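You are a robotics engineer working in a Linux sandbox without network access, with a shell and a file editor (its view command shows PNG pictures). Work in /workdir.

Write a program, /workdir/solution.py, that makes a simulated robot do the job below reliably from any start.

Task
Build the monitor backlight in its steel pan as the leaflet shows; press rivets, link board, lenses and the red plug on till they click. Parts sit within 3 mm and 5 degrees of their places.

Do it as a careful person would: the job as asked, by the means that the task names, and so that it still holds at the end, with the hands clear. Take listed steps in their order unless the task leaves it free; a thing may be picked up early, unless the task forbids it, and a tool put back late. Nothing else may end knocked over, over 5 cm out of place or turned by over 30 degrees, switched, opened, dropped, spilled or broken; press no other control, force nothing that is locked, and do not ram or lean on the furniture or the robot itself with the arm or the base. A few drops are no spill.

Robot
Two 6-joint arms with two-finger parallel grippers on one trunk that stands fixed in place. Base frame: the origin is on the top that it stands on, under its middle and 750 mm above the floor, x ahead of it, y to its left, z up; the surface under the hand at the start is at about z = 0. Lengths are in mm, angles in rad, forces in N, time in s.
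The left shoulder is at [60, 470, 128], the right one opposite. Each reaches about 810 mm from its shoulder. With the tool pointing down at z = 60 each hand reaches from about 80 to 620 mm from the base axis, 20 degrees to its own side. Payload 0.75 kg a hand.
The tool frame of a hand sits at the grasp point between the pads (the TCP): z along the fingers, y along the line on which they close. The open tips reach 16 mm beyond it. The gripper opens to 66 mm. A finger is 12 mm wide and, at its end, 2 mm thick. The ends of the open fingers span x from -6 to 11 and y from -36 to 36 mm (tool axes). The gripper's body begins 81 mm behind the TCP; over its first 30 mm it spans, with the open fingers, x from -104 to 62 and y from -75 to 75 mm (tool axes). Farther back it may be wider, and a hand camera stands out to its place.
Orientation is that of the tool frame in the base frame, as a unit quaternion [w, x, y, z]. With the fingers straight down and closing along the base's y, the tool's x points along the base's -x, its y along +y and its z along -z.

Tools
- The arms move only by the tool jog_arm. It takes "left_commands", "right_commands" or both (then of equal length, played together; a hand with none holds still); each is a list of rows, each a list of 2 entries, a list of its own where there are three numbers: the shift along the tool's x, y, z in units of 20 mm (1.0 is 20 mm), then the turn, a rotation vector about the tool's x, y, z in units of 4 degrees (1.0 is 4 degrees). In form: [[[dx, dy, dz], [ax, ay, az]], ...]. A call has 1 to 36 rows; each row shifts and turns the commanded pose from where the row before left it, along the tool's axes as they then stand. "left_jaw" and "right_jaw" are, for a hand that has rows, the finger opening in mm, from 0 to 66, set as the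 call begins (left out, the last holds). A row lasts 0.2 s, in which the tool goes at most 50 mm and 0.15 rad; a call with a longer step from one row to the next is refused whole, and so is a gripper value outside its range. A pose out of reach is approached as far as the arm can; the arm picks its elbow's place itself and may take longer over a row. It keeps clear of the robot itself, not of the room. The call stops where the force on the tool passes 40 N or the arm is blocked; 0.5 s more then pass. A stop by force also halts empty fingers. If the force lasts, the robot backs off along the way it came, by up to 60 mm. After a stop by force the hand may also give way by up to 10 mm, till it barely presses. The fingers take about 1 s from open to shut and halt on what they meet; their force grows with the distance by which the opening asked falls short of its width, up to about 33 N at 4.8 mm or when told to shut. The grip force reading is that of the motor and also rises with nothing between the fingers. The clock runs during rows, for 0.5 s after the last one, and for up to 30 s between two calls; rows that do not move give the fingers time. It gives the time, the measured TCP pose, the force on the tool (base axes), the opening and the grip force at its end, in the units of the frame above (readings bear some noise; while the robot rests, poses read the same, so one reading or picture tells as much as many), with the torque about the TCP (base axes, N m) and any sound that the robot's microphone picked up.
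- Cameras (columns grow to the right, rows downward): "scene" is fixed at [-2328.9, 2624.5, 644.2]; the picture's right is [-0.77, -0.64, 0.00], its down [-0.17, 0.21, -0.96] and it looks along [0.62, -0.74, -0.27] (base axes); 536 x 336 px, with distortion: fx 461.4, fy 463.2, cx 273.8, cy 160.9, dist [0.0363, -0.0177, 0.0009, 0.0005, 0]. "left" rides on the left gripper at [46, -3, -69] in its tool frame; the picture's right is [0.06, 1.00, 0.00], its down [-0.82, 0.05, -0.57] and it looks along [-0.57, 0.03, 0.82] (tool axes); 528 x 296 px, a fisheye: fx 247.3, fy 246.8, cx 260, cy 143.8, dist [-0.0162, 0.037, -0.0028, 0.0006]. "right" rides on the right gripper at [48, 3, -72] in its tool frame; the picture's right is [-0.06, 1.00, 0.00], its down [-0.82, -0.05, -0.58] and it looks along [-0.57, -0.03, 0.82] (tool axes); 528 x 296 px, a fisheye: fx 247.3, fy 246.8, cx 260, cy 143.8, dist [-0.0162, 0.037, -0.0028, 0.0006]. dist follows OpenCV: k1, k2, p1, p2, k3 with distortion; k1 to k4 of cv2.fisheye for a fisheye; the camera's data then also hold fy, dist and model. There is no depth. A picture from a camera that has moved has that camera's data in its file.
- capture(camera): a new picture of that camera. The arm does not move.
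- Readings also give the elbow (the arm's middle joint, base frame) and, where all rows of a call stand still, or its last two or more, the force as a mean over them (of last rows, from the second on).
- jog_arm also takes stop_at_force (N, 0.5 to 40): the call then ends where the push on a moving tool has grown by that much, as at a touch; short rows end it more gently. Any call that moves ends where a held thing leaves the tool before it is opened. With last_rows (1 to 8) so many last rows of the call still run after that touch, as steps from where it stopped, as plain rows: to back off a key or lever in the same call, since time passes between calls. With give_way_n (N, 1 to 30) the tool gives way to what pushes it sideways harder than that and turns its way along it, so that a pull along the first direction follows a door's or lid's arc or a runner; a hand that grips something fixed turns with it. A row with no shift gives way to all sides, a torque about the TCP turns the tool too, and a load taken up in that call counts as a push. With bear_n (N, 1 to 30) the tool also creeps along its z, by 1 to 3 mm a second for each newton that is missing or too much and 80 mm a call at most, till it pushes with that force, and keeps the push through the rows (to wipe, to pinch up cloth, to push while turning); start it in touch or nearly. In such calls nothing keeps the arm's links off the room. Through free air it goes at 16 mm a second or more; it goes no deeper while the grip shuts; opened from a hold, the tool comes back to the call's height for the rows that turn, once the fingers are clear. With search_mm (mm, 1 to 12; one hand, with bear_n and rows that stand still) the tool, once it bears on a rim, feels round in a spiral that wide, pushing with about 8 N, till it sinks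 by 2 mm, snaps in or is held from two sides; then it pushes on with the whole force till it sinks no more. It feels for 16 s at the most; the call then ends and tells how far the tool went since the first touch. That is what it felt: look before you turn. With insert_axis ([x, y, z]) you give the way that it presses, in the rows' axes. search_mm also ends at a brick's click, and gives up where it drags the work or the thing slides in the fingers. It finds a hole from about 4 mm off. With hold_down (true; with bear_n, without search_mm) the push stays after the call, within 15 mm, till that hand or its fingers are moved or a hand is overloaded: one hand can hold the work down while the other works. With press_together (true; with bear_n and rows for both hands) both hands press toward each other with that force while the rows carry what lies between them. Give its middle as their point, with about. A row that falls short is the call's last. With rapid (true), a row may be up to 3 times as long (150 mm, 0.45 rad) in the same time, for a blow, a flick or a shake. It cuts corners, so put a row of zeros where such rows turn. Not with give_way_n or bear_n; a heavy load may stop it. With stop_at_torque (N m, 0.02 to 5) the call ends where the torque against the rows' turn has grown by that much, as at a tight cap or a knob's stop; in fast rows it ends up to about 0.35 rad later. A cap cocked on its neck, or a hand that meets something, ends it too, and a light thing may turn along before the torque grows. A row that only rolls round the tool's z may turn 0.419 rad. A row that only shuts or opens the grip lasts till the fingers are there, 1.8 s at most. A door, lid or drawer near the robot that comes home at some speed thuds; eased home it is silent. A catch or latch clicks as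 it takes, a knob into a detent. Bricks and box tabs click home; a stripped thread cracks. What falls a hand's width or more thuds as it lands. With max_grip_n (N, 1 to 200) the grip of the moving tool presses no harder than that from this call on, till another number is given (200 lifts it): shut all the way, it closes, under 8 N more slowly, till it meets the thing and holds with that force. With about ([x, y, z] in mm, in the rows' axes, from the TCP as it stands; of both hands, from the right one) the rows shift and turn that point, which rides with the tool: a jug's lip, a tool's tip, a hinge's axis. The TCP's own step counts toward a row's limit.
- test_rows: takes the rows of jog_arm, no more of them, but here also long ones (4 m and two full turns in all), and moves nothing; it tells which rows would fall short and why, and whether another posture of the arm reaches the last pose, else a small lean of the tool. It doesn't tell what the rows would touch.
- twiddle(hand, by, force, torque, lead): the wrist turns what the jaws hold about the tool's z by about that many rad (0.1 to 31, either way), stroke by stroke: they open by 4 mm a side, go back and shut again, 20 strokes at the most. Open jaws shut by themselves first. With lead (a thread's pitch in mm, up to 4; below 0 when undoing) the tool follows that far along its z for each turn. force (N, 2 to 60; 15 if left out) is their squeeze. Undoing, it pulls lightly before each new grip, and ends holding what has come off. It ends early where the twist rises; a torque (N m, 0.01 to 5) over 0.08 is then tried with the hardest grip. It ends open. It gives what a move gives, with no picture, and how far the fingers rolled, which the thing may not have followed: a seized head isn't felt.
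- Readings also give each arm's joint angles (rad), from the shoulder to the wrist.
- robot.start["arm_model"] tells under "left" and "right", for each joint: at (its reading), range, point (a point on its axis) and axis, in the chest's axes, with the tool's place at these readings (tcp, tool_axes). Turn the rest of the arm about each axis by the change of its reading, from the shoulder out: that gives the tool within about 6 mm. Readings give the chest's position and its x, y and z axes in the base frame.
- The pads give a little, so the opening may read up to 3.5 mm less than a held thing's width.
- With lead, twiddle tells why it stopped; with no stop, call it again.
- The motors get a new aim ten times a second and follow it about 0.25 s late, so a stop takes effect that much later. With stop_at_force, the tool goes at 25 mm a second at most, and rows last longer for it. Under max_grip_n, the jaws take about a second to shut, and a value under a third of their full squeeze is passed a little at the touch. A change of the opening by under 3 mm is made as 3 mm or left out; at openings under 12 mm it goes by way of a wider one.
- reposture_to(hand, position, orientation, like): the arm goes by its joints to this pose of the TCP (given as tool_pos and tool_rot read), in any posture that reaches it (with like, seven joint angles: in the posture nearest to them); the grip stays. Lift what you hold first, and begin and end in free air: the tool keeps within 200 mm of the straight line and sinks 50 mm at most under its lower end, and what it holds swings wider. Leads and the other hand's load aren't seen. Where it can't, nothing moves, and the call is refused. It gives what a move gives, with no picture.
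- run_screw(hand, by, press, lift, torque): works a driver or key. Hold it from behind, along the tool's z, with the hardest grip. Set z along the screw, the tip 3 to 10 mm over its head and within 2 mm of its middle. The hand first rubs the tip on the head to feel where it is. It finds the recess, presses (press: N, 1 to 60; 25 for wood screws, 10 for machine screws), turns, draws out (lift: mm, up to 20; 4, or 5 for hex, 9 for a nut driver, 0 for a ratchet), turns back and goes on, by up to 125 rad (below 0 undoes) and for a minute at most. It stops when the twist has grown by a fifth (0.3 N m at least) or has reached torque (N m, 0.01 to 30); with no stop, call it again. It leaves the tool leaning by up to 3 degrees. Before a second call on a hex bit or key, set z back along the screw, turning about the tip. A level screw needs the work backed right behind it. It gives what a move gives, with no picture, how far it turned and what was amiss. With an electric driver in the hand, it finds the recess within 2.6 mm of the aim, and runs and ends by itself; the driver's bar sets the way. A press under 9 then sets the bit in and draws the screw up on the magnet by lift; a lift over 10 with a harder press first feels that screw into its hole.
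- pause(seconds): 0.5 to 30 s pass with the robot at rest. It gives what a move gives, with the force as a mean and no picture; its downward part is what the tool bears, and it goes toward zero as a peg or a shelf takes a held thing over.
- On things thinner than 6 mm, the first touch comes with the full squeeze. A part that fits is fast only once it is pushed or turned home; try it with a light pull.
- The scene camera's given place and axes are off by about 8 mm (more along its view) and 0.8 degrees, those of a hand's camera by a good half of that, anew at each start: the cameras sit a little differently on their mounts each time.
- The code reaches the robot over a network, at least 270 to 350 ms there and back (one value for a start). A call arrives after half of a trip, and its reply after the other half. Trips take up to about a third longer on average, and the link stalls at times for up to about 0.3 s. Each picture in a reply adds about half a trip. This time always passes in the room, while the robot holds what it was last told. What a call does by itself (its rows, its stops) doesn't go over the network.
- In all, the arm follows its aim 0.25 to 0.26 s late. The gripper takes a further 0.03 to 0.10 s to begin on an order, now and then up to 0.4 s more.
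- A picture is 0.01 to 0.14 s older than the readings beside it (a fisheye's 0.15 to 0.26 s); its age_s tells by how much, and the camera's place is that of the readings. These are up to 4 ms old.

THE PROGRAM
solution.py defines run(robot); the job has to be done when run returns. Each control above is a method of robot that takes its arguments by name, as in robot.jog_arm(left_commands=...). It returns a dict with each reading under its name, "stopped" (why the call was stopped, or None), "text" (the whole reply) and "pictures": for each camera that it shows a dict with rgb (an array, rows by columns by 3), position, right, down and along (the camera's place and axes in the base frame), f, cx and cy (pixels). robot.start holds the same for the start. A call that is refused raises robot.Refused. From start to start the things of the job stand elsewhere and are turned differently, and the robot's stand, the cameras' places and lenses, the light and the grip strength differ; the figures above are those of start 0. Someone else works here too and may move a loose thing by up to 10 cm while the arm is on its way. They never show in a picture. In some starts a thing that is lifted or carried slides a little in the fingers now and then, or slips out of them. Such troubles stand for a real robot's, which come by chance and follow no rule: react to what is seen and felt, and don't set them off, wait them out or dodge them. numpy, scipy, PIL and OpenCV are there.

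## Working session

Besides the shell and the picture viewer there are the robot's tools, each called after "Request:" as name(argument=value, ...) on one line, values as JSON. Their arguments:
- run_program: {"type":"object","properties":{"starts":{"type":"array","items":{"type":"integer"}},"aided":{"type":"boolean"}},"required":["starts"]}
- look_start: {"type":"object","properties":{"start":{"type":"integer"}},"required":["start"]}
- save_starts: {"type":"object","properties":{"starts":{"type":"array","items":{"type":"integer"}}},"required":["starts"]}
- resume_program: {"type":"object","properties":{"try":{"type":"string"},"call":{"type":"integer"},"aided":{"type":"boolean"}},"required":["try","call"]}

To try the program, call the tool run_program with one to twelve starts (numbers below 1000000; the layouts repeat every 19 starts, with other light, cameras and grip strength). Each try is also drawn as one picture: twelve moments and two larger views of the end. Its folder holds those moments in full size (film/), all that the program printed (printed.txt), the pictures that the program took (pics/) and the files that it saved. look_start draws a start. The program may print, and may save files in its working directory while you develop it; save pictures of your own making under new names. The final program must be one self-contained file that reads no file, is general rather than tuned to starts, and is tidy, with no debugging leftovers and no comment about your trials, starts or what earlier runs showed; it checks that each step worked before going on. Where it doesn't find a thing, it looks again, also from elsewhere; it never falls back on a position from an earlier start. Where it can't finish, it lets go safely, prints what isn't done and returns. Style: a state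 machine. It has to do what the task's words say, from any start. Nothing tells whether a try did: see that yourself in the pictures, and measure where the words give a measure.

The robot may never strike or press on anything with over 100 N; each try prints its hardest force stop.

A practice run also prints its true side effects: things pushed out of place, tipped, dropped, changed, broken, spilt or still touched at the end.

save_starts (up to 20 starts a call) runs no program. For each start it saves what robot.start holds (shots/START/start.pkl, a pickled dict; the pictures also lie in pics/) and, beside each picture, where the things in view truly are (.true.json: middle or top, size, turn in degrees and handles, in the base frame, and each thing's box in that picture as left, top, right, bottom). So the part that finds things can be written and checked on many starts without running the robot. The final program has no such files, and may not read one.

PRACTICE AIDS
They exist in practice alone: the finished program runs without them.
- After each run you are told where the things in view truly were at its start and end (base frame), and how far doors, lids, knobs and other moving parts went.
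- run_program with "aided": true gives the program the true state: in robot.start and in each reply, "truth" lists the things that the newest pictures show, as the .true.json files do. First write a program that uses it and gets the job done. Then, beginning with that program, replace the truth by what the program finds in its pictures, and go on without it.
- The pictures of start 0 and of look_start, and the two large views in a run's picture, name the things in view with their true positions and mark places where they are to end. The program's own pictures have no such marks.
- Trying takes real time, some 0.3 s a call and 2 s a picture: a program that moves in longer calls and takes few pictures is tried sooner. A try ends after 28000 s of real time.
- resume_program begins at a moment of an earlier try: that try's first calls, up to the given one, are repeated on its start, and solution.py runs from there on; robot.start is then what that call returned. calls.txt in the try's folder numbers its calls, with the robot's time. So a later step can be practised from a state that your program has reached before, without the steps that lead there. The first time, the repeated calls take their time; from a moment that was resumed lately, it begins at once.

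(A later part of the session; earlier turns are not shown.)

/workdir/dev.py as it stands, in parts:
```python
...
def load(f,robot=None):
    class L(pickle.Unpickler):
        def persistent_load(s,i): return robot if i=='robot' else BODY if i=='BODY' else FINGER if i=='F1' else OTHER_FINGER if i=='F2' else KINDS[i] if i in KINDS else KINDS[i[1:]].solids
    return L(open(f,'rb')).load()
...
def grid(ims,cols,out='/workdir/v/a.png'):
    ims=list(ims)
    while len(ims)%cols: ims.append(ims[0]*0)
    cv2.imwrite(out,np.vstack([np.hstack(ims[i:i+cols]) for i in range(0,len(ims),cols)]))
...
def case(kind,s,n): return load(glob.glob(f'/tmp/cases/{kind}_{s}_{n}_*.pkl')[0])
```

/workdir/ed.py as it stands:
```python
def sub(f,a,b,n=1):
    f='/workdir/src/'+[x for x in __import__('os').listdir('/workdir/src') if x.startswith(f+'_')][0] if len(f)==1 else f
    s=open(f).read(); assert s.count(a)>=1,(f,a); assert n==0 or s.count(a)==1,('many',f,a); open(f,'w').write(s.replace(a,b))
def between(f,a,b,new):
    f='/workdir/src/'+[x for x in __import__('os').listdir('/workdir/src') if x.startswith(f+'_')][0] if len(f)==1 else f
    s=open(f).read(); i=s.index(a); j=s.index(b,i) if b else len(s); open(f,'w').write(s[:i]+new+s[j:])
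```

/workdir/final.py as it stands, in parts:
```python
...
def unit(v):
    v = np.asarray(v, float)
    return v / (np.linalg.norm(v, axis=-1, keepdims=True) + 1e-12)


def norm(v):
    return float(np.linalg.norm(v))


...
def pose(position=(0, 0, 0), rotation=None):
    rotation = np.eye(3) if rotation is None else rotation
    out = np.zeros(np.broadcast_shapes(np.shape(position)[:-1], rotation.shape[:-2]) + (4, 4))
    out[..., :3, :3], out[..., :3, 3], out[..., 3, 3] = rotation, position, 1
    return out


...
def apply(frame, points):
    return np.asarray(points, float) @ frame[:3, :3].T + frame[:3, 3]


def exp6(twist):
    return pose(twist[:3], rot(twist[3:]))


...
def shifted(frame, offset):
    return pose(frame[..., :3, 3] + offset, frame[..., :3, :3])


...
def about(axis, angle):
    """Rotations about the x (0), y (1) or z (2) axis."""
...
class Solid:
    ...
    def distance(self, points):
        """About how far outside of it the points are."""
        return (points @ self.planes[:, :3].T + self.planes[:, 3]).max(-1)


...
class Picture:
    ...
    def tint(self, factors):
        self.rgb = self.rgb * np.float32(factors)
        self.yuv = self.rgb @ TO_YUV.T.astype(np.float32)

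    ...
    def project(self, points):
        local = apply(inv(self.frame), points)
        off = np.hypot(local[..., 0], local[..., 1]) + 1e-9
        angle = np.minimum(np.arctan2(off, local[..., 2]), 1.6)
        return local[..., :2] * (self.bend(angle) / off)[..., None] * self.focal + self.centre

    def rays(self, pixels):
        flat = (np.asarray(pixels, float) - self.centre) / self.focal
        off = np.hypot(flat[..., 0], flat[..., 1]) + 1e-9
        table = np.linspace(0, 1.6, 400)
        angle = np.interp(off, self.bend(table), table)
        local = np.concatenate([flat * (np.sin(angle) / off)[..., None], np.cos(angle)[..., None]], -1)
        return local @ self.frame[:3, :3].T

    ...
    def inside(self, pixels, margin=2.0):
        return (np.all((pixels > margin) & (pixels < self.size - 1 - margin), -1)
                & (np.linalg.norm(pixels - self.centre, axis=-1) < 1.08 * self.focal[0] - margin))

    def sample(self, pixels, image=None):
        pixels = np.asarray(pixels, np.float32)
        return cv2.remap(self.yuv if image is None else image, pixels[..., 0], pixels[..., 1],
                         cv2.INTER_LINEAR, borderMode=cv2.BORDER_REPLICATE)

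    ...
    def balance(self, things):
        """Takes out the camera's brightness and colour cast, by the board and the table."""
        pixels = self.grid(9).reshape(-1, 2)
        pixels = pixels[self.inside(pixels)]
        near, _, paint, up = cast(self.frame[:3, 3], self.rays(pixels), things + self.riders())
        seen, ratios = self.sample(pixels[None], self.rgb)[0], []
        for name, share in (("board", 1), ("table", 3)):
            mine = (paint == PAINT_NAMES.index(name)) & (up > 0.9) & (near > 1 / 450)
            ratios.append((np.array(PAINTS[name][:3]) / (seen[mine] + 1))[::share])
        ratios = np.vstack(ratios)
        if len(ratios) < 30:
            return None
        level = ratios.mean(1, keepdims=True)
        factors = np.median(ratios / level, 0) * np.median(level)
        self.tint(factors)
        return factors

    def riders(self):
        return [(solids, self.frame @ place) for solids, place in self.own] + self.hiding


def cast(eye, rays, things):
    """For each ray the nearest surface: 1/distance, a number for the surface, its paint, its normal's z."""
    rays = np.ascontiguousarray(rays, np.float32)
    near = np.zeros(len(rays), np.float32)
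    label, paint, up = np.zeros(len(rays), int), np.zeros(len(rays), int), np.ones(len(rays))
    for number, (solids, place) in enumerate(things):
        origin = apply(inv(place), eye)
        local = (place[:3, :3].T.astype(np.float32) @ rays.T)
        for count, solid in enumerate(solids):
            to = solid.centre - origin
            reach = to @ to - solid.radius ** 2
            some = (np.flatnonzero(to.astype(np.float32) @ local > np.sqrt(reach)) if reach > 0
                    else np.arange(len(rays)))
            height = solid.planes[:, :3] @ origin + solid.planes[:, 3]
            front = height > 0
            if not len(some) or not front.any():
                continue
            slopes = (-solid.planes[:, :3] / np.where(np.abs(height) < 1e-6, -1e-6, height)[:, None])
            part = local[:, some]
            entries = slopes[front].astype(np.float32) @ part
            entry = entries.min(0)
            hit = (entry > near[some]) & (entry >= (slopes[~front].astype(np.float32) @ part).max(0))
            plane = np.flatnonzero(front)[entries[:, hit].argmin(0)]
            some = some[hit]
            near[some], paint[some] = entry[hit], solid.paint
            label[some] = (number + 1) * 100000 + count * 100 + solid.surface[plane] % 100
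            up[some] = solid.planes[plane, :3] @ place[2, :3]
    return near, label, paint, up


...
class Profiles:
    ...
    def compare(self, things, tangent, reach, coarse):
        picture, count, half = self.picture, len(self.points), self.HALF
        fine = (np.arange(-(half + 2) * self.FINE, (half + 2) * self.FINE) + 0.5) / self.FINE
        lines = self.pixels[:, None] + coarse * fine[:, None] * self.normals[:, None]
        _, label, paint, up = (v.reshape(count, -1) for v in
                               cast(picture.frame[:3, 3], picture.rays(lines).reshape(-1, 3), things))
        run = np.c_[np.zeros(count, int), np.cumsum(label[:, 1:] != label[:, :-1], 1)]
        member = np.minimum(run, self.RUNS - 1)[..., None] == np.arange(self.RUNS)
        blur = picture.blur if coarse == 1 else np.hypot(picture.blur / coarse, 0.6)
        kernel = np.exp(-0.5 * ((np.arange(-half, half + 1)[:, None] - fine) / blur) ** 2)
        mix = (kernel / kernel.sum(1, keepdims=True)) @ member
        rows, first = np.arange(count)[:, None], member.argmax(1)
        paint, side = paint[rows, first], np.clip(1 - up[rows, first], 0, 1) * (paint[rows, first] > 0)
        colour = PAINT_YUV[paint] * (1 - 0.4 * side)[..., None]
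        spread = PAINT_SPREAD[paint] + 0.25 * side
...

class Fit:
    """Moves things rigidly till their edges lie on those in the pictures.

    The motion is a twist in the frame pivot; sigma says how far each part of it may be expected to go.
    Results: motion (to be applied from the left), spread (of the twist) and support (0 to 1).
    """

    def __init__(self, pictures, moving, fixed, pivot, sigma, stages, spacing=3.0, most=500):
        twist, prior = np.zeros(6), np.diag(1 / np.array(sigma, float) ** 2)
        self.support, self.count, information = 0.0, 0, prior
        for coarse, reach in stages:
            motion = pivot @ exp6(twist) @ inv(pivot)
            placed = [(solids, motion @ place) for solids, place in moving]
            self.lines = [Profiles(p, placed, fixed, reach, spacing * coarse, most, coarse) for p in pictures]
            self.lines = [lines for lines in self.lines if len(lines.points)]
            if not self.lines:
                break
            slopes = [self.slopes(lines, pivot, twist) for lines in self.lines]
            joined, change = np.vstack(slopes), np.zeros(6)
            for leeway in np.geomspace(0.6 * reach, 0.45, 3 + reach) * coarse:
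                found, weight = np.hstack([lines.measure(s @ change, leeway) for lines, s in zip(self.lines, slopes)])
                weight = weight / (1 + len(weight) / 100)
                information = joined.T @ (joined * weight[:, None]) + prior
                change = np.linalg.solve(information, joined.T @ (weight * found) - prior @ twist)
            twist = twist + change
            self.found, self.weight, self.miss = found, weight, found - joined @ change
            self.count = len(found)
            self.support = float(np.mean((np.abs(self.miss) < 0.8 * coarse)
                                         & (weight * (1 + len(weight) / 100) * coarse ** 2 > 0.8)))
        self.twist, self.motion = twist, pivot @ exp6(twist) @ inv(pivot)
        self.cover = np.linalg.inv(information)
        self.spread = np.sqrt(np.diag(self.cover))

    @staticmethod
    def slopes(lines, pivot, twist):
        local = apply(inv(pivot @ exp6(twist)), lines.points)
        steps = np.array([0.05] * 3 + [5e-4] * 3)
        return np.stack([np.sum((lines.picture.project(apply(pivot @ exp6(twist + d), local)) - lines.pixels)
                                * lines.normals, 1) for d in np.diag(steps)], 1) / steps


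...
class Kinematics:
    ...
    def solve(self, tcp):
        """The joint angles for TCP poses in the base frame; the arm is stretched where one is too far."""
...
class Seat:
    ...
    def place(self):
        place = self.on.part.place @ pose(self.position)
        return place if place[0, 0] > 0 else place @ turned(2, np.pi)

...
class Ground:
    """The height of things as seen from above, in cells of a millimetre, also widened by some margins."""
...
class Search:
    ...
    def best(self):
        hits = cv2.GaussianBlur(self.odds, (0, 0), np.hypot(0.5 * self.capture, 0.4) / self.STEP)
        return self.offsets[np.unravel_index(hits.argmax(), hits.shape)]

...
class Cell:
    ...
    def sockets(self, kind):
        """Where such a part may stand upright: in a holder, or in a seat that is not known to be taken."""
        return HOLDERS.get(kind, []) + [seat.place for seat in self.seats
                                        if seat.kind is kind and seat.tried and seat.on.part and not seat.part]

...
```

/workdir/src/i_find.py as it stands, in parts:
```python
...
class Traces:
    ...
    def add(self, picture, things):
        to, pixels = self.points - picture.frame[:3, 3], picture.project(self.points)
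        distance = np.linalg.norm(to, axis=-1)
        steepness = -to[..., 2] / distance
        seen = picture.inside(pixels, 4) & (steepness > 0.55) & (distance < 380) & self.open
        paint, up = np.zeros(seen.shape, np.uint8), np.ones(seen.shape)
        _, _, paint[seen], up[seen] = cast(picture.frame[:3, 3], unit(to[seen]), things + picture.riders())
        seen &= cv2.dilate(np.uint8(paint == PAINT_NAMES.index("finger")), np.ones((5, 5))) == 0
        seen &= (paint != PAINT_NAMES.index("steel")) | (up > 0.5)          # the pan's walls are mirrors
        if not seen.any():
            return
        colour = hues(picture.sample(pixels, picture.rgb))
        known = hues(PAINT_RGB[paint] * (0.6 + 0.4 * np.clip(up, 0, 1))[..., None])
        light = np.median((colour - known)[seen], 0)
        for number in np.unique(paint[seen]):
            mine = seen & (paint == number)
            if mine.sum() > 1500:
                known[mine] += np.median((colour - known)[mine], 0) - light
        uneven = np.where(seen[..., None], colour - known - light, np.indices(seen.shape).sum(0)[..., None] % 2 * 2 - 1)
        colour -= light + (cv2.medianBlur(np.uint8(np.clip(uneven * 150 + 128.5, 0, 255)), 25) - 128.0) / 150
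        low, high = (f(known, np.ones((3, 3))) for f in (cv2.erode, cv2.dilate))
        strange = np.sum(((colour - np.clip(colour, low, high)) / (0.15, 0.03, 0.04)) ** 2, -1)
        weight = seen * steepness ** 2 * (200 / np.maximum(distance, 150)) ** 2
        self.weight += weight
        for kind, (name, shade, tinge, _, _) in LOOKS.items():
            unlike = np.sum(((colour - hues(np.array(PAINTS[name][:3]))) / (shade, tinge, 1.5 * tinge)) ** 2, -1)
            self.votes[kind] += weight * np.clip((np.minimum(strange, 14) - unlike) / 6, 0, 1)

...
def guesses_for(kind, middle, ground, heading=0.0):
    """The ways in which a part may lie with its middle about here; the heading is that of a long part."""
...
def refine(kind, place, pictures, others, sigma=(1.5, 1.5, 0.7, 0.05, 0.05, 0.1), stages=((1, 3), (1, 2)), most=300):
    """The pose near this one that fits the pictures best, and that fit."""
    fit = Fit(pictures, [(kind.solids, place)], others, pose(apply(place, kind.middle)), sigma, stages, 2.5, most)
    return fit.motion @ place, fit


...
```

```bash
cd /workdir; cat > e1.py <<'E'
from ed import *
sub('b','''a number for the surface, its paint, its normal's z."""''','''a number for the surface, its paint, its normal."""''')
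sub('b','''label, paint, up = np.zeros(len(rays), int), np.zeros(len(rays), int), np.ones(len(rays))''','''label, paint, normal = np.zeros(len(rays), int), np.zeros(len(rays), int), np.tile(EZ, (len(rays), 1))''')
sub('b','''            up[some] = solid.planes[plane, :3] @ place[2, :3]
    return near, label, paint, up''','''            normal[some] = solid.planes[plane, :3] @ place[:3, :3].T
    return near, label, paint, normal''')
sub('b','near, _, paint, up = cast(self','near, _, paint, normal = cast(self')
sub('b','(up > 0.9) & (near','(normal[:, 2] > 0.9) & (near')
sub('b','''        _, label, paint, up = (v.reshape(count, -1) for v in
                               cast(picture.frame[:3, 3], picture.rays(lines).reshape(-1, 3), things))
''','''        _, label, paint, normal = cast(picture.frame[:3, 3], picture.rays(lines).reshape(-1, 3), things)
        label, paint, up = (v.reshape(count, -1) for v in (label, paint, normal[:, 2]))
''')
sub('i','''        paint, up = np.zeros(seen.shape, np.uint8), np.ones(seen.shape)
        _, _, paint[seen], up[seen] = cast(picture.frame[:3, 3], unit(to[seen]), things + picture.riders())
''','''        paint, normal = np.zeros(seen.shape, np.uint8), np.zeros(to.shape) + EZ
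        _, _, paint[seen], normal[seen] = cast(picture.frame[:3, 3], unit(to[seen]), things + picture.riders())
        up = normal[..., 2]
''')
sub('b','''class Fit:''','''class Patch:
    """A picture around a point, to be compared pixel by pixel with how a part would look there."""

    def __init__(self, picture, middle, radius, things):
        self.eye, things = picture.frame[:3, 3], things + picture.riders()
        half = radius * picture.focal[0] / norm(middle - self.eye)
        step = np.ceil(half / 40)
        offsets = np.stack(np.meshgrid(*[np.arange(-int(half / step), int(half / step) + 1) * step] * 2), -1)
        pixels, self.size = picture.project(middle).round() + offsets, len(offsets)
        self.rays, self.across = picture.rays(pixels).reshape(-1, 3), offsets.reshape(-1, 2) / half
        self.near, label, paint, normal = cast(self.eye, self.rays, things)
        self.points = self.eye + self.rays / np.maximum(self.near, 1e-3)[:, None]
        self.blur = np.hypot(picture.blur / step, 0.5)
        seen = picture.sample(pixels, cv2.GaussianBlur(picture.rgb, (0, 0), 0.55 * step))
        self.used = (picture.inside(pixels).ravel() & (np.linalg.norm(self.across, axis=1) < 1))
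        self.behind = PAINT_RGB[paint] * (0.6 + 0.4 * np.clip(normal[:, 2:], 0, 1))
        for number in np.unique(label):
            mine = label == number
            typical = np.tile(self.behind[mine].mean(0), (20, 1))
            self.behind[mine] = np.median(np.r_[seen.reshape(-1, 3)[mine], typical], 0)
        level = seen.mean(-1)
        noise = 1.5 + 0.025 * level + 0.3 * np.hypot(*np.gradient(level))
        self.seen, self.noise = seen.reshape(-1, 3)[self.used], noise.ravel()[self.used, None]
        self.area = np.pi * (self.size / 2 / radius) ** 2          # in pixels, of a disc with a radius of 1 mm
        self.empty = self.misfit([], np.eye(4))

    def misfit(self, solids, place):
        """What remains of the picture when light and shade are chosen as well as can be."""
        near, _, paint, normal = cast(self.eye, self.rays, [(solids, place)])
        mine, ones = (near > self.near)[:, None], np.ones((len(near), 1))
        gaps = [solid.distance(apply(inv(place), self.points)) for solid in solids] + [99 * ones[:, 0]]
        shadow = np.exp(-np.maximum(np.min(gaps, 0), 0) / 3.5)
        shades = np.c_[ones, self.across, shadow], np.c_[ones, normal, -np.sum(normal * self.rays, 1)]
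        colour = PAINT_RGB[paint] * mine
        terms = np.concatenate([(self.behind * ~mine)[..., None] * shades[0][:, None],
                                colour[..., None] * shades[1][:, None], colour[..., None] * np.eye(3)], -1)
        terms = cv2.GaussianBlur(terms.reshape(self.size, self.size, -1).astype(np.float32), (0, 0), self.blur)
        terms = terms.reshape(len(near), 3, -1)[self.used] / self.noise[..., None]
        light = usual = np.array([1, 0, 0, -0.15, 0.55, 0, 0, 0.3, 0.2, 0, 0, 0])
        prior = np.diag(40 / np.array([0.1, 0.1, 0.1, 0.2, 0.2, 0.2, 0.2, 0.2, 0.25, 0.05, 0.05, 0.05]) ** 2)
        for leeway in (60, 15, 6):
            miss = self.seen / self.noise - terms @ light
            rows = (terms / (1 + np.sum(miss ** 2, 1) / leeway)[:, None, None]).reshape(-1, len(light))
            light = light + np.linalg.solve(rows.T @ terms.reshape(rows.shape) + prior,
                                            rows.T @ miss.ravel() + prior @ (usual - light))
        self.drawn = terms @ light * self.noise
        squares = np.sum((self.seen / self.noise - terms @ light) ** 2, 1)
        return np.sum(np.log1p(squares / 6)) + (light - usual) @ prior @ (light - usual) / 6

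    def gain(self, solids, place):
        """How much better the picture is explained with the part than without."""
        return (self.empty - self.misfit(solids, place)) / self.area


class Fit:''')
E
python3 e1.py; cat > t48.py <<'E'
from dev import *
import contextlib
ims=[]
for a in sys.argv[1:]:
    c,part,P,T=case(*a.split(':')); t=min(T,key=lambda t:norm(t['centre']-part.middle)); kind=part.kind
    things=c.things(part); g=Ground(things)
    pa=[Patch(p,t['centre'],kind.reach+9,things) for p in P]
    G=guesses_for(kind,t['centre'],g)
    if kind is not PLUG: G+=[shifted(pose((0,0,0),about(2,h)@about(0,tl*DEG))@pose(-kind.middle),t['centre']) for tl in (0,35,145,180) for h in np.arange(8 if tl%180 else 1)*np.pi/4]
    R=[]; t0=time.time()
    for q in G:
        pl,f=refine(kind,q,P,things,sigma=(3,3,1,.1,.1,.25),stages=((2,5),(1,3)),most=120)
        t1=time.time(); R.append((np.mean([x.gain(kind.solids,pl) for x in pa]),f.support,pl)); dt=time.time()-t1
    R.sort(key=merit_of,reverse=True)
    print(a,'true tilt',t['tilt'],f'{(time.time()-t0)/len(G):.3f} {dt:.3f}',*[f"| {s:.0f} {u:.2f} t{np.arccos(pl[2,2])/DEG:.0f} e{norm(apply(pl,kind.middle)-t['centre']):.1f}" for s,u,pl in R[:7]])
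    for x in pa:
        x.gain(kind.solids,R[0][2])
        for v in (x.seen,x.drawn):
            im=np.zeros((x.size**2,3)); im[x.used]=v; ims.append(cv2.resize((255*(np.clip(im,0,255)/255)**.6).reshape(x.size,x.size,3)[...,::-1].astype(np.uint8),(150,150),interpolation=cv2.INTER_CUBIC))
grid(ims,8)
E
python3 t48.py lens:57:619 lens:57:707 lens:62:426 lens:65:347 lens:65:489 lens:75:428 rivet:74:132 rivet:74:189 rivet:68:205 rivet:72:236 rivet:73:436 rivet:60:365
```

```text
lens:57:619 true tilt 36 0.049 0.012 | 207 0.65 t35 e0.3 | 202 0.57 t47 e0.5 | 197 0.62 t35 e1.0 | 195 0.49 t53 e1.0 | 173 0.53 t34 e1.4 | 170 0.53 t14 e0.8 | 169 0.61 t72 e1.7
lens:57:707 true tilt 32 0.043 0.016 | 193 0.48 t4 e3.3 | 191 0.64 t32 e0.7 | 181 0.57 t33 e0.8 | 175 0.44 t28 e2.0 | 171 0.57 t34 e2.6 | 168 0.50 t71 e2.1 | 159 0.49 t13 e0.9
lens:62:426 true tilt 42 0.071 0.012 | 159 0.44 t51 e0.7 | 147 0.65 t39 e1.3 | 147 0.75 t38 e1.2 | 141 0.47 t21 e2.4 | 138 0.48 t41 e1.8 | 130 0.42 t36 e1.6 | 120 0.51 t33 e1.8
lens:65:347 true tilt 14 0.061 0.013 | 118 0.46 t32 e0.3 | 113 0.50 t23 e0.7 | 111 0.51 t18 e0.5 | 107 0.30 t38 e2.9 | 107 0.33 t23 e2.1 | 106 0.40 t41 e2.9 | 106 0.50 t24 e0.9
lens:65:489 true tilt 31 0.045 0.014 | 219 0.55 t31 e0.5 | 212 0.51 t7 e2.3 | 200 0.43 t31 e2.8 | 199 0.42 t38 e0.8 | 194 0.52 t32 e1.4 | 192 0.53 t7 e1.2 | 192 0.44 t73 e1.5
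lens:75:428 true tilt 35 0.050 0.013 | 216 0.73 t34 e0.6 | 205 0.42 t46 e0.5 | 202 0.68 t35 e1.1 | 194 0.55 t57 e1.3 | 190 0.40 t40 e1.6 | 190 0.49 t25 e1.4 | 186 0.42 t36 e1.6
rivet:74:132 true tilt 91 0.048 0.064 | 164 0.65 t94 e0.7 | 163 0.53 t92 e0.5 | 154 0.37 t97 e1.3 | 146 0.44 t153 e0.7 | 146 0.41 t142 e0.4 | 145 0.32 t31 e1.8 | 142 0.39 t38 e1.4
rivet:74:189 true tilt 180 0.049 0.014 | 253 0.82 t178 e0.9 | 253 0.82 t178 e0.8 | 250 0.91 t2 e6.3 | 212 0.44 t157 e1.1 | 211 0.44 t156 e1.6 | 206 0.41 t90 e3.7 | 203 0.45 t147 e1.0
rivet:68:205 true tilt 91 0.043 0.013 | 178 0.67 t89 e0.9 | 177 0.37 t87 e1.3 | 171 0.41 t175 e2.0 | 167 0.42 t11 e1.2 | 165 0.46 t90 e1.7 | 162 0.42 t34 e2.0 | 161 0.39 t94 e1.8
rivet:72:236 true tilt 91 0.049 0.014 | 170 0.39 t95 e1.2 | 164 0.78 t91 e0.6 | 163 0.37 t178 e2.8 | 153 0.46 t38 e1.8 | 151 0.41 t47 e2.0 | 149 0.33 t94 e1.7 | 143 0.45 t144 e1.2
rivet:73:436 true tilt 91 0.041 0.012 | 153 0.36 t84 e1.0 | 144 0.44 t87 e0.4 | 137 0.37 t144 e1.8 | 132 0.31 t94 e2.2 | 127 0.38 t144 e2.4 | 110 0.33 t37 e2.6 | 109 0.29 t150 e2.4
rivet:60:365 true tilt 0 0.045 0.010 | 11 0.73 t31 e4.0 | 10 0.70 t2 e0.2 | 6 0.90 t146 e0.5 | 4 0.56 t145 e0.8 | 4 0.75 t148 e1.5 | -1 0.71 t178 e0.7 | -3 0.56 t147 e0.7
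```

View /workdir/v/a.png

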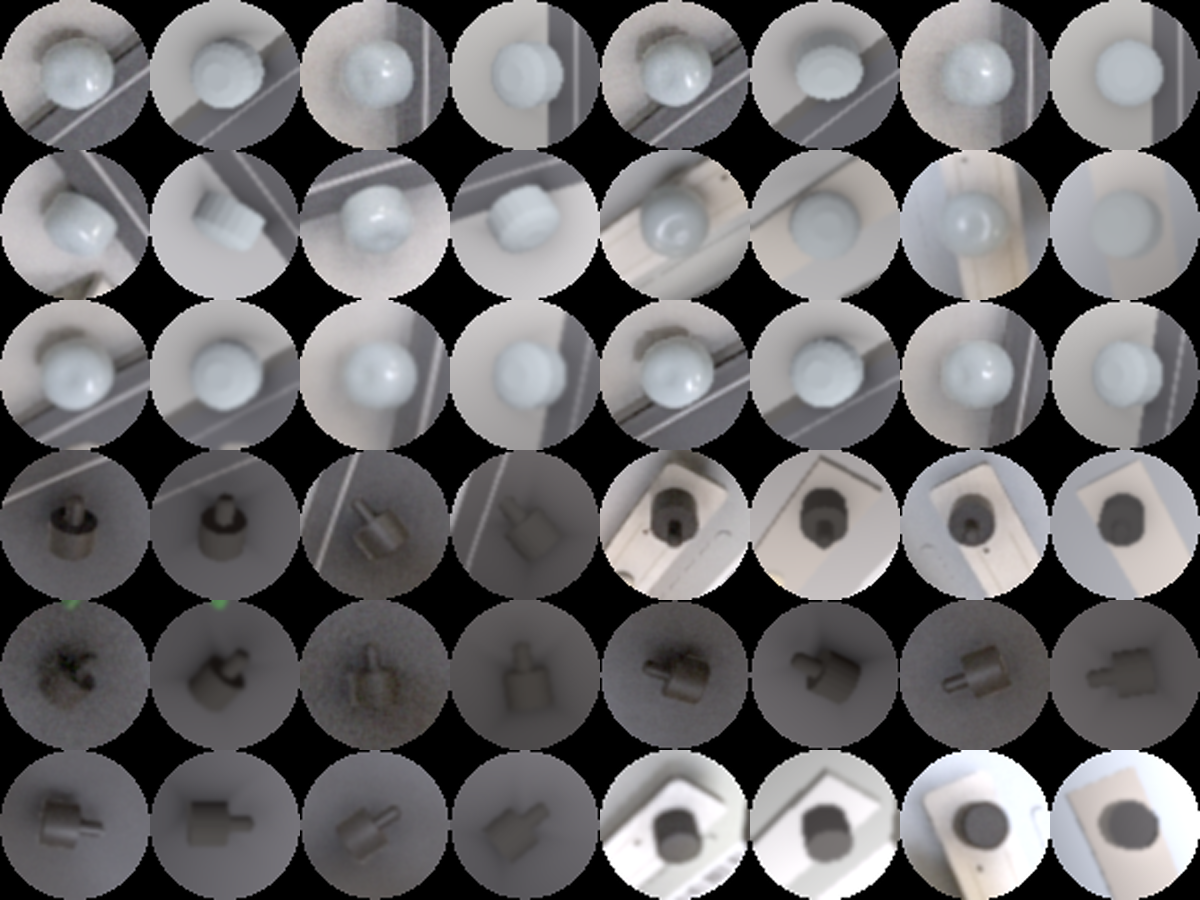

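```bash
cd /workdir; cat > e1.py <<'E'
from ed import *
between('b','class Patch:','class Fit:','''class Patch:
    """A picture around a point, to be compared pixel by pixel with how a part would look there."""
    # The light: on the background, its slopes and the part's shadow; on the part, by its normal and glint; a tint.
    USUAL = np.array([1, 0, 0, -0.15, 0.55, 0, 0, 0.3, 0.2, 0.1, 0, 0, 0])
    WEIGHTS = np.diag(40 / np.array([0.1, 0.1, 0.1, 0.2, 0.2, 0.2, 0.2, 0.2, 0.25, 0.2, 0.05, 0.05, 0.05]) ** 2)

    def __init__(self, picture, middle, radius, things):
        self.picture, self.eye = picture, picture.frame[:3, 3]
        half = radius * picture.focal[0] / norm(middle - self.eye)
        self.step = step = np.ceil(half / 32)
        offsets = np.stack(np.meshgrid(*[np.arange(-int(half / step), int(half / step) + 1) * step] * 2), -1)
        pixels, self.size = picture.project(middle).round() + offsets, len(offsets)
        self.rays, self.across = picture.rays(pixels).reshape(-1, 3), offsets.reshape(-1, 2) / half
        self.near, label, paint, normal = cast(self.eye, self.rays, things + picture.riders())
        self.points = self.eye + self.rays / np.maximum(self.near, 1e-3)[:, None]
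        self.blur = np.hypot(picture.blur / step, 0.55)
        seen = picture.sample(pixels, cv2.GaussianBlur(picture.rgb, (0, 0), 0.55 * step))
        self.used = picture.inside(pixels).ravel() & (np.linalg.norm(self.across, axis=1) < 1)
        self.behind = PAINT_RGB[paint] * (0.6 + 0.4 * np.clip(normal[:, 2:], 0, 1))
        for number in np.unique(label):
            mine = label == number
            typical = np.tile(self.behind[mine].mean(0), (20, 1))
            self.behind[mine] = np.median(np.r_[seen.reshape(-1, 3)[mine], typical], 0)
        level = seen.mean(-1)
        self.noise = (1.5 + 0.025 * level + 0.3 * np.hypot(*np.gradient(level))).reshape(-1, 1)[self.used]
        self.seen = seen.reshape(-1, 3)[self.used] / self.noise
        self.area = np.pi * (self.size / 2 / radius) ** 2          # in pixels, of a disc with a radius of 1 mm
        self.empty = 0.0
        self.empty = -self.compare([], np.eye(4), pose(middle))[0]

    def smooth(self, values):
        image = cv2.GaussianBlur(np.float32(values).reshape(self.size, self.size, -1), (0, 0), self.blur)
        return image.reshape(values.shape)

    def compare(self, solids, place, pivot):
        """How much better the picture is explained with the part than without, when the light is chosen well.

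        Also gives the normal equations for a twist of the part, in the frame pivot, that would explain it better.
        """
        near, _, paint, normal = cast(self.eye, self.rays, [(solids, place)])
        mine, ones, facing = (near > self.near)[:, None], np.ones(len(near)), -np.sum(normal * self.rays, 1)
        gap = np.min([solid.distance(apply(inv(place), self.points)) for solid in solids] + [99 * ones], 0)
        behind = self.behind[..., None] * np.c_[ones, self.across, np.exp(-np.maximum(gap, 0) / 3.5)][:, None]
        colour = (PAINT_RGB[paint] * mine)[..., None]
        front = np.concatenate([colour * np.c_[ones, normal, facing, facing ** 8][:, None], colour * np.eye(3)], -1)
        terms = self.smooth(np.concatenate([behind * ~mine[..., None], front], -1))[self.used] / self.noise[..., None]
        light = self.USUAL
        for leeway in (60, 15, 6):
            miss = self.seen - terms @ light
            trust = 1 / (1 + np.sum(miss ** 2, 1) / leeway)[:, None, None]
            rows = (terms * trust).reshape(-1, len(light))
            light = light + np.linalg.solve(rows.T @ terms.reshape(rows.shape) + self.WEIGHTS,
                                            rows.T @ miss.ravel() + self.WEIGHTS @ (self.USUAL - light))
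        miss, odd = self.seen - terms @ light, light - self.USUAL
        misfit = np.sum(np.log1p(np.sum(miss ** 2, 1) / 6)) + odd @ self.WEIGHTS @ odd / 6
        self.drawn = terms @ light * self.noise
        added = self.smooth(front @ light[4:] - behind @ light[:4] * mine).reshape(self.size, self.size, 3)
        slopes = np.stack(np.gradient(added, axis=(1, 0)), -1).reshape(-1, 3, 2)[self.used] / self.noise[..., None]
        near = (self.smooth(near) + 1e-3 / norm(pivot[:3, 3] - self.eye)) / (self.smooth(near > 0) + 1e-3)
        flow = self.picture.flow((self.eye + self.rays / near[:, None])[self.used], pivot) / self.step
        rows = -(slopes @ flow * trust ** 0.5).reshape(-1, 6)
        return self.empty - misfit / self.area, rows.T @ rows, rows.T @ (miss * trust[..., 0] ** 0.5).ravel()


def match(patches, solids, place, pivot, sigma, rounds):
    """Moves a part till it explains the patches best. Gives how well it does, and its pose."""
    twist, prior, tried = np.zeros(6), np.diag(30 / np.array(sigma) ** 2), []
    for _ in range(rounds):
        moved = pivot @ exp6(twist)
        gain, information, pull = (np.sum(terms, 0) for terms in zip(
            *(patch.compare(solids, moved @ inv(pivot) @ place, moved) for patch in patches)))
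        tried.append((gain / len(patches), moved @ inv(pivot) @ place))
        twist = twist + np.linalg.solve(0.6 * information + prior, pull - prior @ twist)
    return max(tried, key=merit_of)


''')
sub('b','''    def rays(self, pixels):''','''    def flow(self, points, pivot):
        """How the points' pixels move with each part of a twist in the frame pivot."""
        local, steps = apply(inv(pivot), points), np.repeat([0.05, 5e-4], 3)
        moved = self.project(np.array([apply(pivot @ exp6(twist), local) for twist in np.r_[np.diag(steps), [[0] * 6]]]))
        return np.moveaxis(moved[:6] - moved[6], 0, -1) / steps

    def rays(self, pixels):''')
between('b','''
    @staticmethod
    def slopes(lines''',None,'')
sub('b','slopes = [self.slopes(lines, pivot, twist) for lines in self.lines]','''slopes = [np.sum(lines.picture.flow(lines.points, pivot @ exp6(twist)) * lines.normals[..., None], 1)
                      for lines in self.lines]''')
E
python3 e1.py; cat > t48.py <<'E'
from dev import *
for a in sys.argv[1:]:
    c,part,P,T=case(*a.split(':')); t=min(T,key=lambda t:norm(t['centre']-part.middle)); kind=part.kind
    things=c.things(part); g=Ground(things); mid=t['centre']+(1.5,-1,0)
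    pa=[Patch(p,mid,kind.reach+9,things) for p in P]
    G=guesses_for(kind,mid,g)
    G+=[shifted(pose((0,0,0),about(2,h)@about(0,tl*DEG))@pose(-kind.middle),mid) for tl in (0,35,145,180) for h in np.arange(8 if tl%180 else 1)*np.pi/4]
    R=[]; t0=time.time()
    for q in G:
        s,pl=match(pa,kind.solids,q,pose(apply(q,kind.middle)),(3,3,3,.3,.3,.3),8)
        R.append((s,refine(kind,pl,P,things,sigma=(.3,.3,.3,.02,.02,.02),stages=((1,2),))[1].support,pl))
    R.sort(key=merit_of,reverse=True); U=[]
    for r in R:
        if all(r[2][:3,2]@u[2][:3,2]<.95 for u in U): U.append(r)
    print(a,'true tilt',t['tilt'],f'{(time.time()-t0)/len(G):.3f}',*[f"| {s:.0f} {u:.2f} t{np.arccos(pl[2,2])/DEG:.0f} e{norm(apply(pl,kind.middle)-t['centre']):.1f} n{sum(r[2][:3,2]@pl[:3,2]>.95 for r in R)}" for s,u,pl in U[:4]])
E
python3 t48.py lens:57:619 lens:57:707 lens:62:426 lens:65:347 lens:65:489 lens:75:428 rivet:74:132 rivet:74:189 rivet:68:205 rivet:72:236 rivet:73:436 plug:57:789 plug:57:1090 plug:57:919
```

```text
lens:57:619 true tilt 36 0.066 | 187 0.49 t53 e0.5 n3 | 181 0.42 t15 e1.7 n3 | 162 0.39 t71 e1.1 n1 | 160 0.59 t33 e0.9 n3
lens:57:707 true tilt 32 0.078 | 167 0.47 t20 e2.1 n4 | 144 0.38 t177 e4.1 n2 | 142 0.25 t71 e1.5 n1 | 142 0.50 t25 e1.3 n3
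lens:62:426 true tilt 42 0.079 | 138 0.28 t45 e1.4 n4 | 132 0.41 t11 e3.3 n2 | 113 0.26 t128 e1.8 n4 | 109 0.33 t32 e1.8 n3
lens:65:347 true tilt 14 0.078 | 113 0.29 t26 e1.5 n3 | 113 0.41 t35 e1.8 n1 | 112 0.25 t28 e3.8 n2 | 111 0.41 t0 e1.8 n2
lens:65:489 true tilt 31 0.070 | 193 0.37 t15 e1.6 n2 | 191 0.48 t37 e1.3 n2 | 174 0.49 t29 e0.6 n2 | 165 0.32 t30 e1.3 n2
lens:75:428 true tilt 35 0.076 | 194 0.59 t9 e1.8 n2 | 188 0.72 t35 e1.4 n2 | 187 0.48 t52 e0.7 n1 | 165 0.49 t71 e1.1 n1
rivet:74:132 true tilt 91 0.063 | 145 0.47 t152 e0.6 n1 | 143 0.31 t90 e3.3 n1 | 141 0.40 t145 e1.8 n1 | 140 0.37 t143 e2.5 n2
rivet:74:189 true tilt 180 0.074 | 222 0.83 t176 e1.0 n6 | 199 0.47 t162 e0.8 n2 | 197 0.49 t159 e0.9 n3 | 196 0.40 t26 e4.4 n1
rivet:68:205 true tilt 91 0.069 | 193 0.31 t87 e3.9 n1 | 184 0.46 t158 e2.6 n1 | 184 0.37 t83 e2.9 n1 | 182 0.29 t178 e3.3 n2
rivet:72:236 true tilt 91 0.070 | 164 0.43 t138 e2.4 n3 | 160 0.57 t91 e3.3 n2 | 157 0.37 t45 e3.1 n1 | 154 0.24 t152 e4.1 n1
rivet:73:436 true tilt 91 0.064 | 158 0.38 t78 e1.6 n3 | 154 0.41 t78 e6.3 n1 | 150 0.23 t154 e2.7 n4 | 150 0.35 t9 e6.3 n2
plug:57:789 true tilt 65 0.094 | 301 0.68 t70 e1.5 n4 | 297 0.55 t2 e3.5 n1 | 246 0.24 t74 e2.7 n2 | 237 0.19 t24 e1.9 n3
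plug:57:1090 true tilt 60 0.113 | 200 0.27 t44 e2.5 n1 | 182 0.25 t15 e3.9 n3 | 179 0.17 t42 e5.4 n2 | 177 0.23 t14 e3.2 n1
plug:57:919 true tilt 31 0.093 | 204 0.29 t105 e5.1 n2 | 198 0.33 t87 e3.7 n2 | 189 0.26 t100 e5.7 n2 | 186 0.31 t92 e4.1 n2
```

```bash
cd /workdir; cat > t49.py <<'E'
# hypotheses for every cached case (edge-refined), saved for tuning the ranking
from dev import *
half=int(sys.argv[1]); os.makedirs('/tmp/hyp',exist_ok=True); seen=[]; F=[]
for f in sorted(glob.glob('/tmp/cases/*.pkl'),key=lambda f:(f.split('_')[0],f.split('_')[1],int(f.split('_')[2]))):
    if 'link' in f or '_42_1' in f: continue
    c,part,P,T=load(f); t=min(T,key=lambda t:norm(t['centre']-part.middle)) if T else None
    if t is None or norm(t['centre']-part.middle)>20 or any(p.seated and p.kind is part.kind and norm(p.middle-t['centre'])<8 for p in c.parts): continue
    key=(f.split('_')[:2],tuple(t['centre']//3),(t['tilt'] or 0)//10)
    if seen.count(key)>=2: continue
    seen.append(key)
    if len(seen)%2!=half: continue
    kind=part.kind; things=c.things(part); g=Ground(things); rng=np.random.default_rng(len(seen)); mid=t['centre']+np.r_[rng.normal(0,1.3,2),0]
    G=guesses_for(kind,mid,g)+[s for s in c.sockets(kind) if norm(s[:3,3]-mid)<24]
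    for tl,n in ((0,1),(30,6),(60,10),(90,12),(120,10),(150,6),(180,1)):
        for h in np.arange(n)*2*np.pi/n:
            for roll in (np.arange(6)*np.pi/6 if kind is PLUG else [0]):
                if tl==90 and kind is not PLUG: continue
                q=pose(mid,about(2,h)@about(0,tl*DEG)@about(2,roll))@pose(-kind.middle)
                G.append(shifted(q,-g.gap(apply(q,kind.points),0)*EZ))
    pa=[Patch(p,mid,kind.reach+9,things) for p in P]; H=[]
    pre=[np.mean([x.compare(kind.solids,q,q)[0] for x in pa]) for q in G] if kind is PLUG else np.zeros(len(G))
    for k in np.argsort(pre)[::-1][:70]:
        pl,r=refine(kind,G[k],P,things,sigma=(3,3,1,.15,.15,.25),stages=((2,5),(1,3)),most=120)
        pl,fi=refine(kind,pl,P,things)
        H.append((k,r.support,fi.support,fi.count,pl))
    pickle.dump((t,mid,H),open(f.replace('cases','hyp'),'wb'))
E
export OMP_NUM_THREADS=1 OPENBLAS_NUM_THREADS=1; time (python3 t49.py 0 & python3 t49.py 1; wait); ls /tmp/hyp | cut -d_ -f1 | uniq -c
```

```text
Traceback (most recent call last):
  File "/workdir/t49.py", line 13, in <module>
    G=guesses_for(kind,mid,g)+[s for s in c.sockets(kind) if norm(s[:3,3]-mid)<24]
                                          ~~~~~~~~~^^^^^^
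  File "/workdir/src/j_work.py", line 145, in sockets
    return HOLDERS.get(kind, []) + [seat.place for seat in self.seats
                                                           ^^^^^^^^^^
AttributeError: 'Cell' object has no attribute 'seats'
Traceback (most recent call last):
  File "/workdir/t49.py", line 13, in <module>
    G=guesses_for(kind,mid,g)+[s for s in c.sockets(kind) if norm(s[:3,3]-mid)<24]
                                          ~~~~~~~~~^^^^^^
  File "/workdir/src/j_work.py", line 145, in sockets
    return HOLDERS.get(kind, []) + [seat.place for seat in self.seats
                                                           ^^^^^^^^^^
AttributeError: 'Cell' object has no attribute 'seats'

real	0m1.950s
user	0m2.951s
sys	0m0.260s
```

```bash
cd /workdir; ls; wc -l src/*.py
```

```text
__pycache__
bak
base.py
build.py
crop.py
dev.py
e1.py
ed.py
exp.py
final.py
fing.pkl
fing2.pkl
geo.py
kit1.pkl
lay.py
lg.sh
mont.py
p1.py
p2.py
pics
runs
shots
solution.py
src
start0
stub.py
t1.py
t10.py
t11.py
t12.py
t13.py
t14.py
t15.py
t16.py
t17.py
t18.py
t19.py
t2.py
t20.py
t21.py
t22.py
t3.py
t30.py
t31.py
t32.py
t33.py
t34.py
t35.py
t36.py
t37.py
t38.py
t39.py
t4.py
t40.py
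t41.py
t42.py
t43.py
t44.py
t45.py
t46.py
t47.py
t48.py
t49.py
t5.py
t6.py
t7.py
t8.py
t9.py
v
   102 src/a_math.py
   383 src/b_vision.py
   102 src/c_shapes.py
    95 src/d_arm.py
   165 src/e_move.py
   104 src/f_cell.py
   171 src/g_parts.py
   187 src/h_plan.py
   222 src/i_find.py
   236 src/j_work.py
   335 src/k_job.py
  2102 total
```

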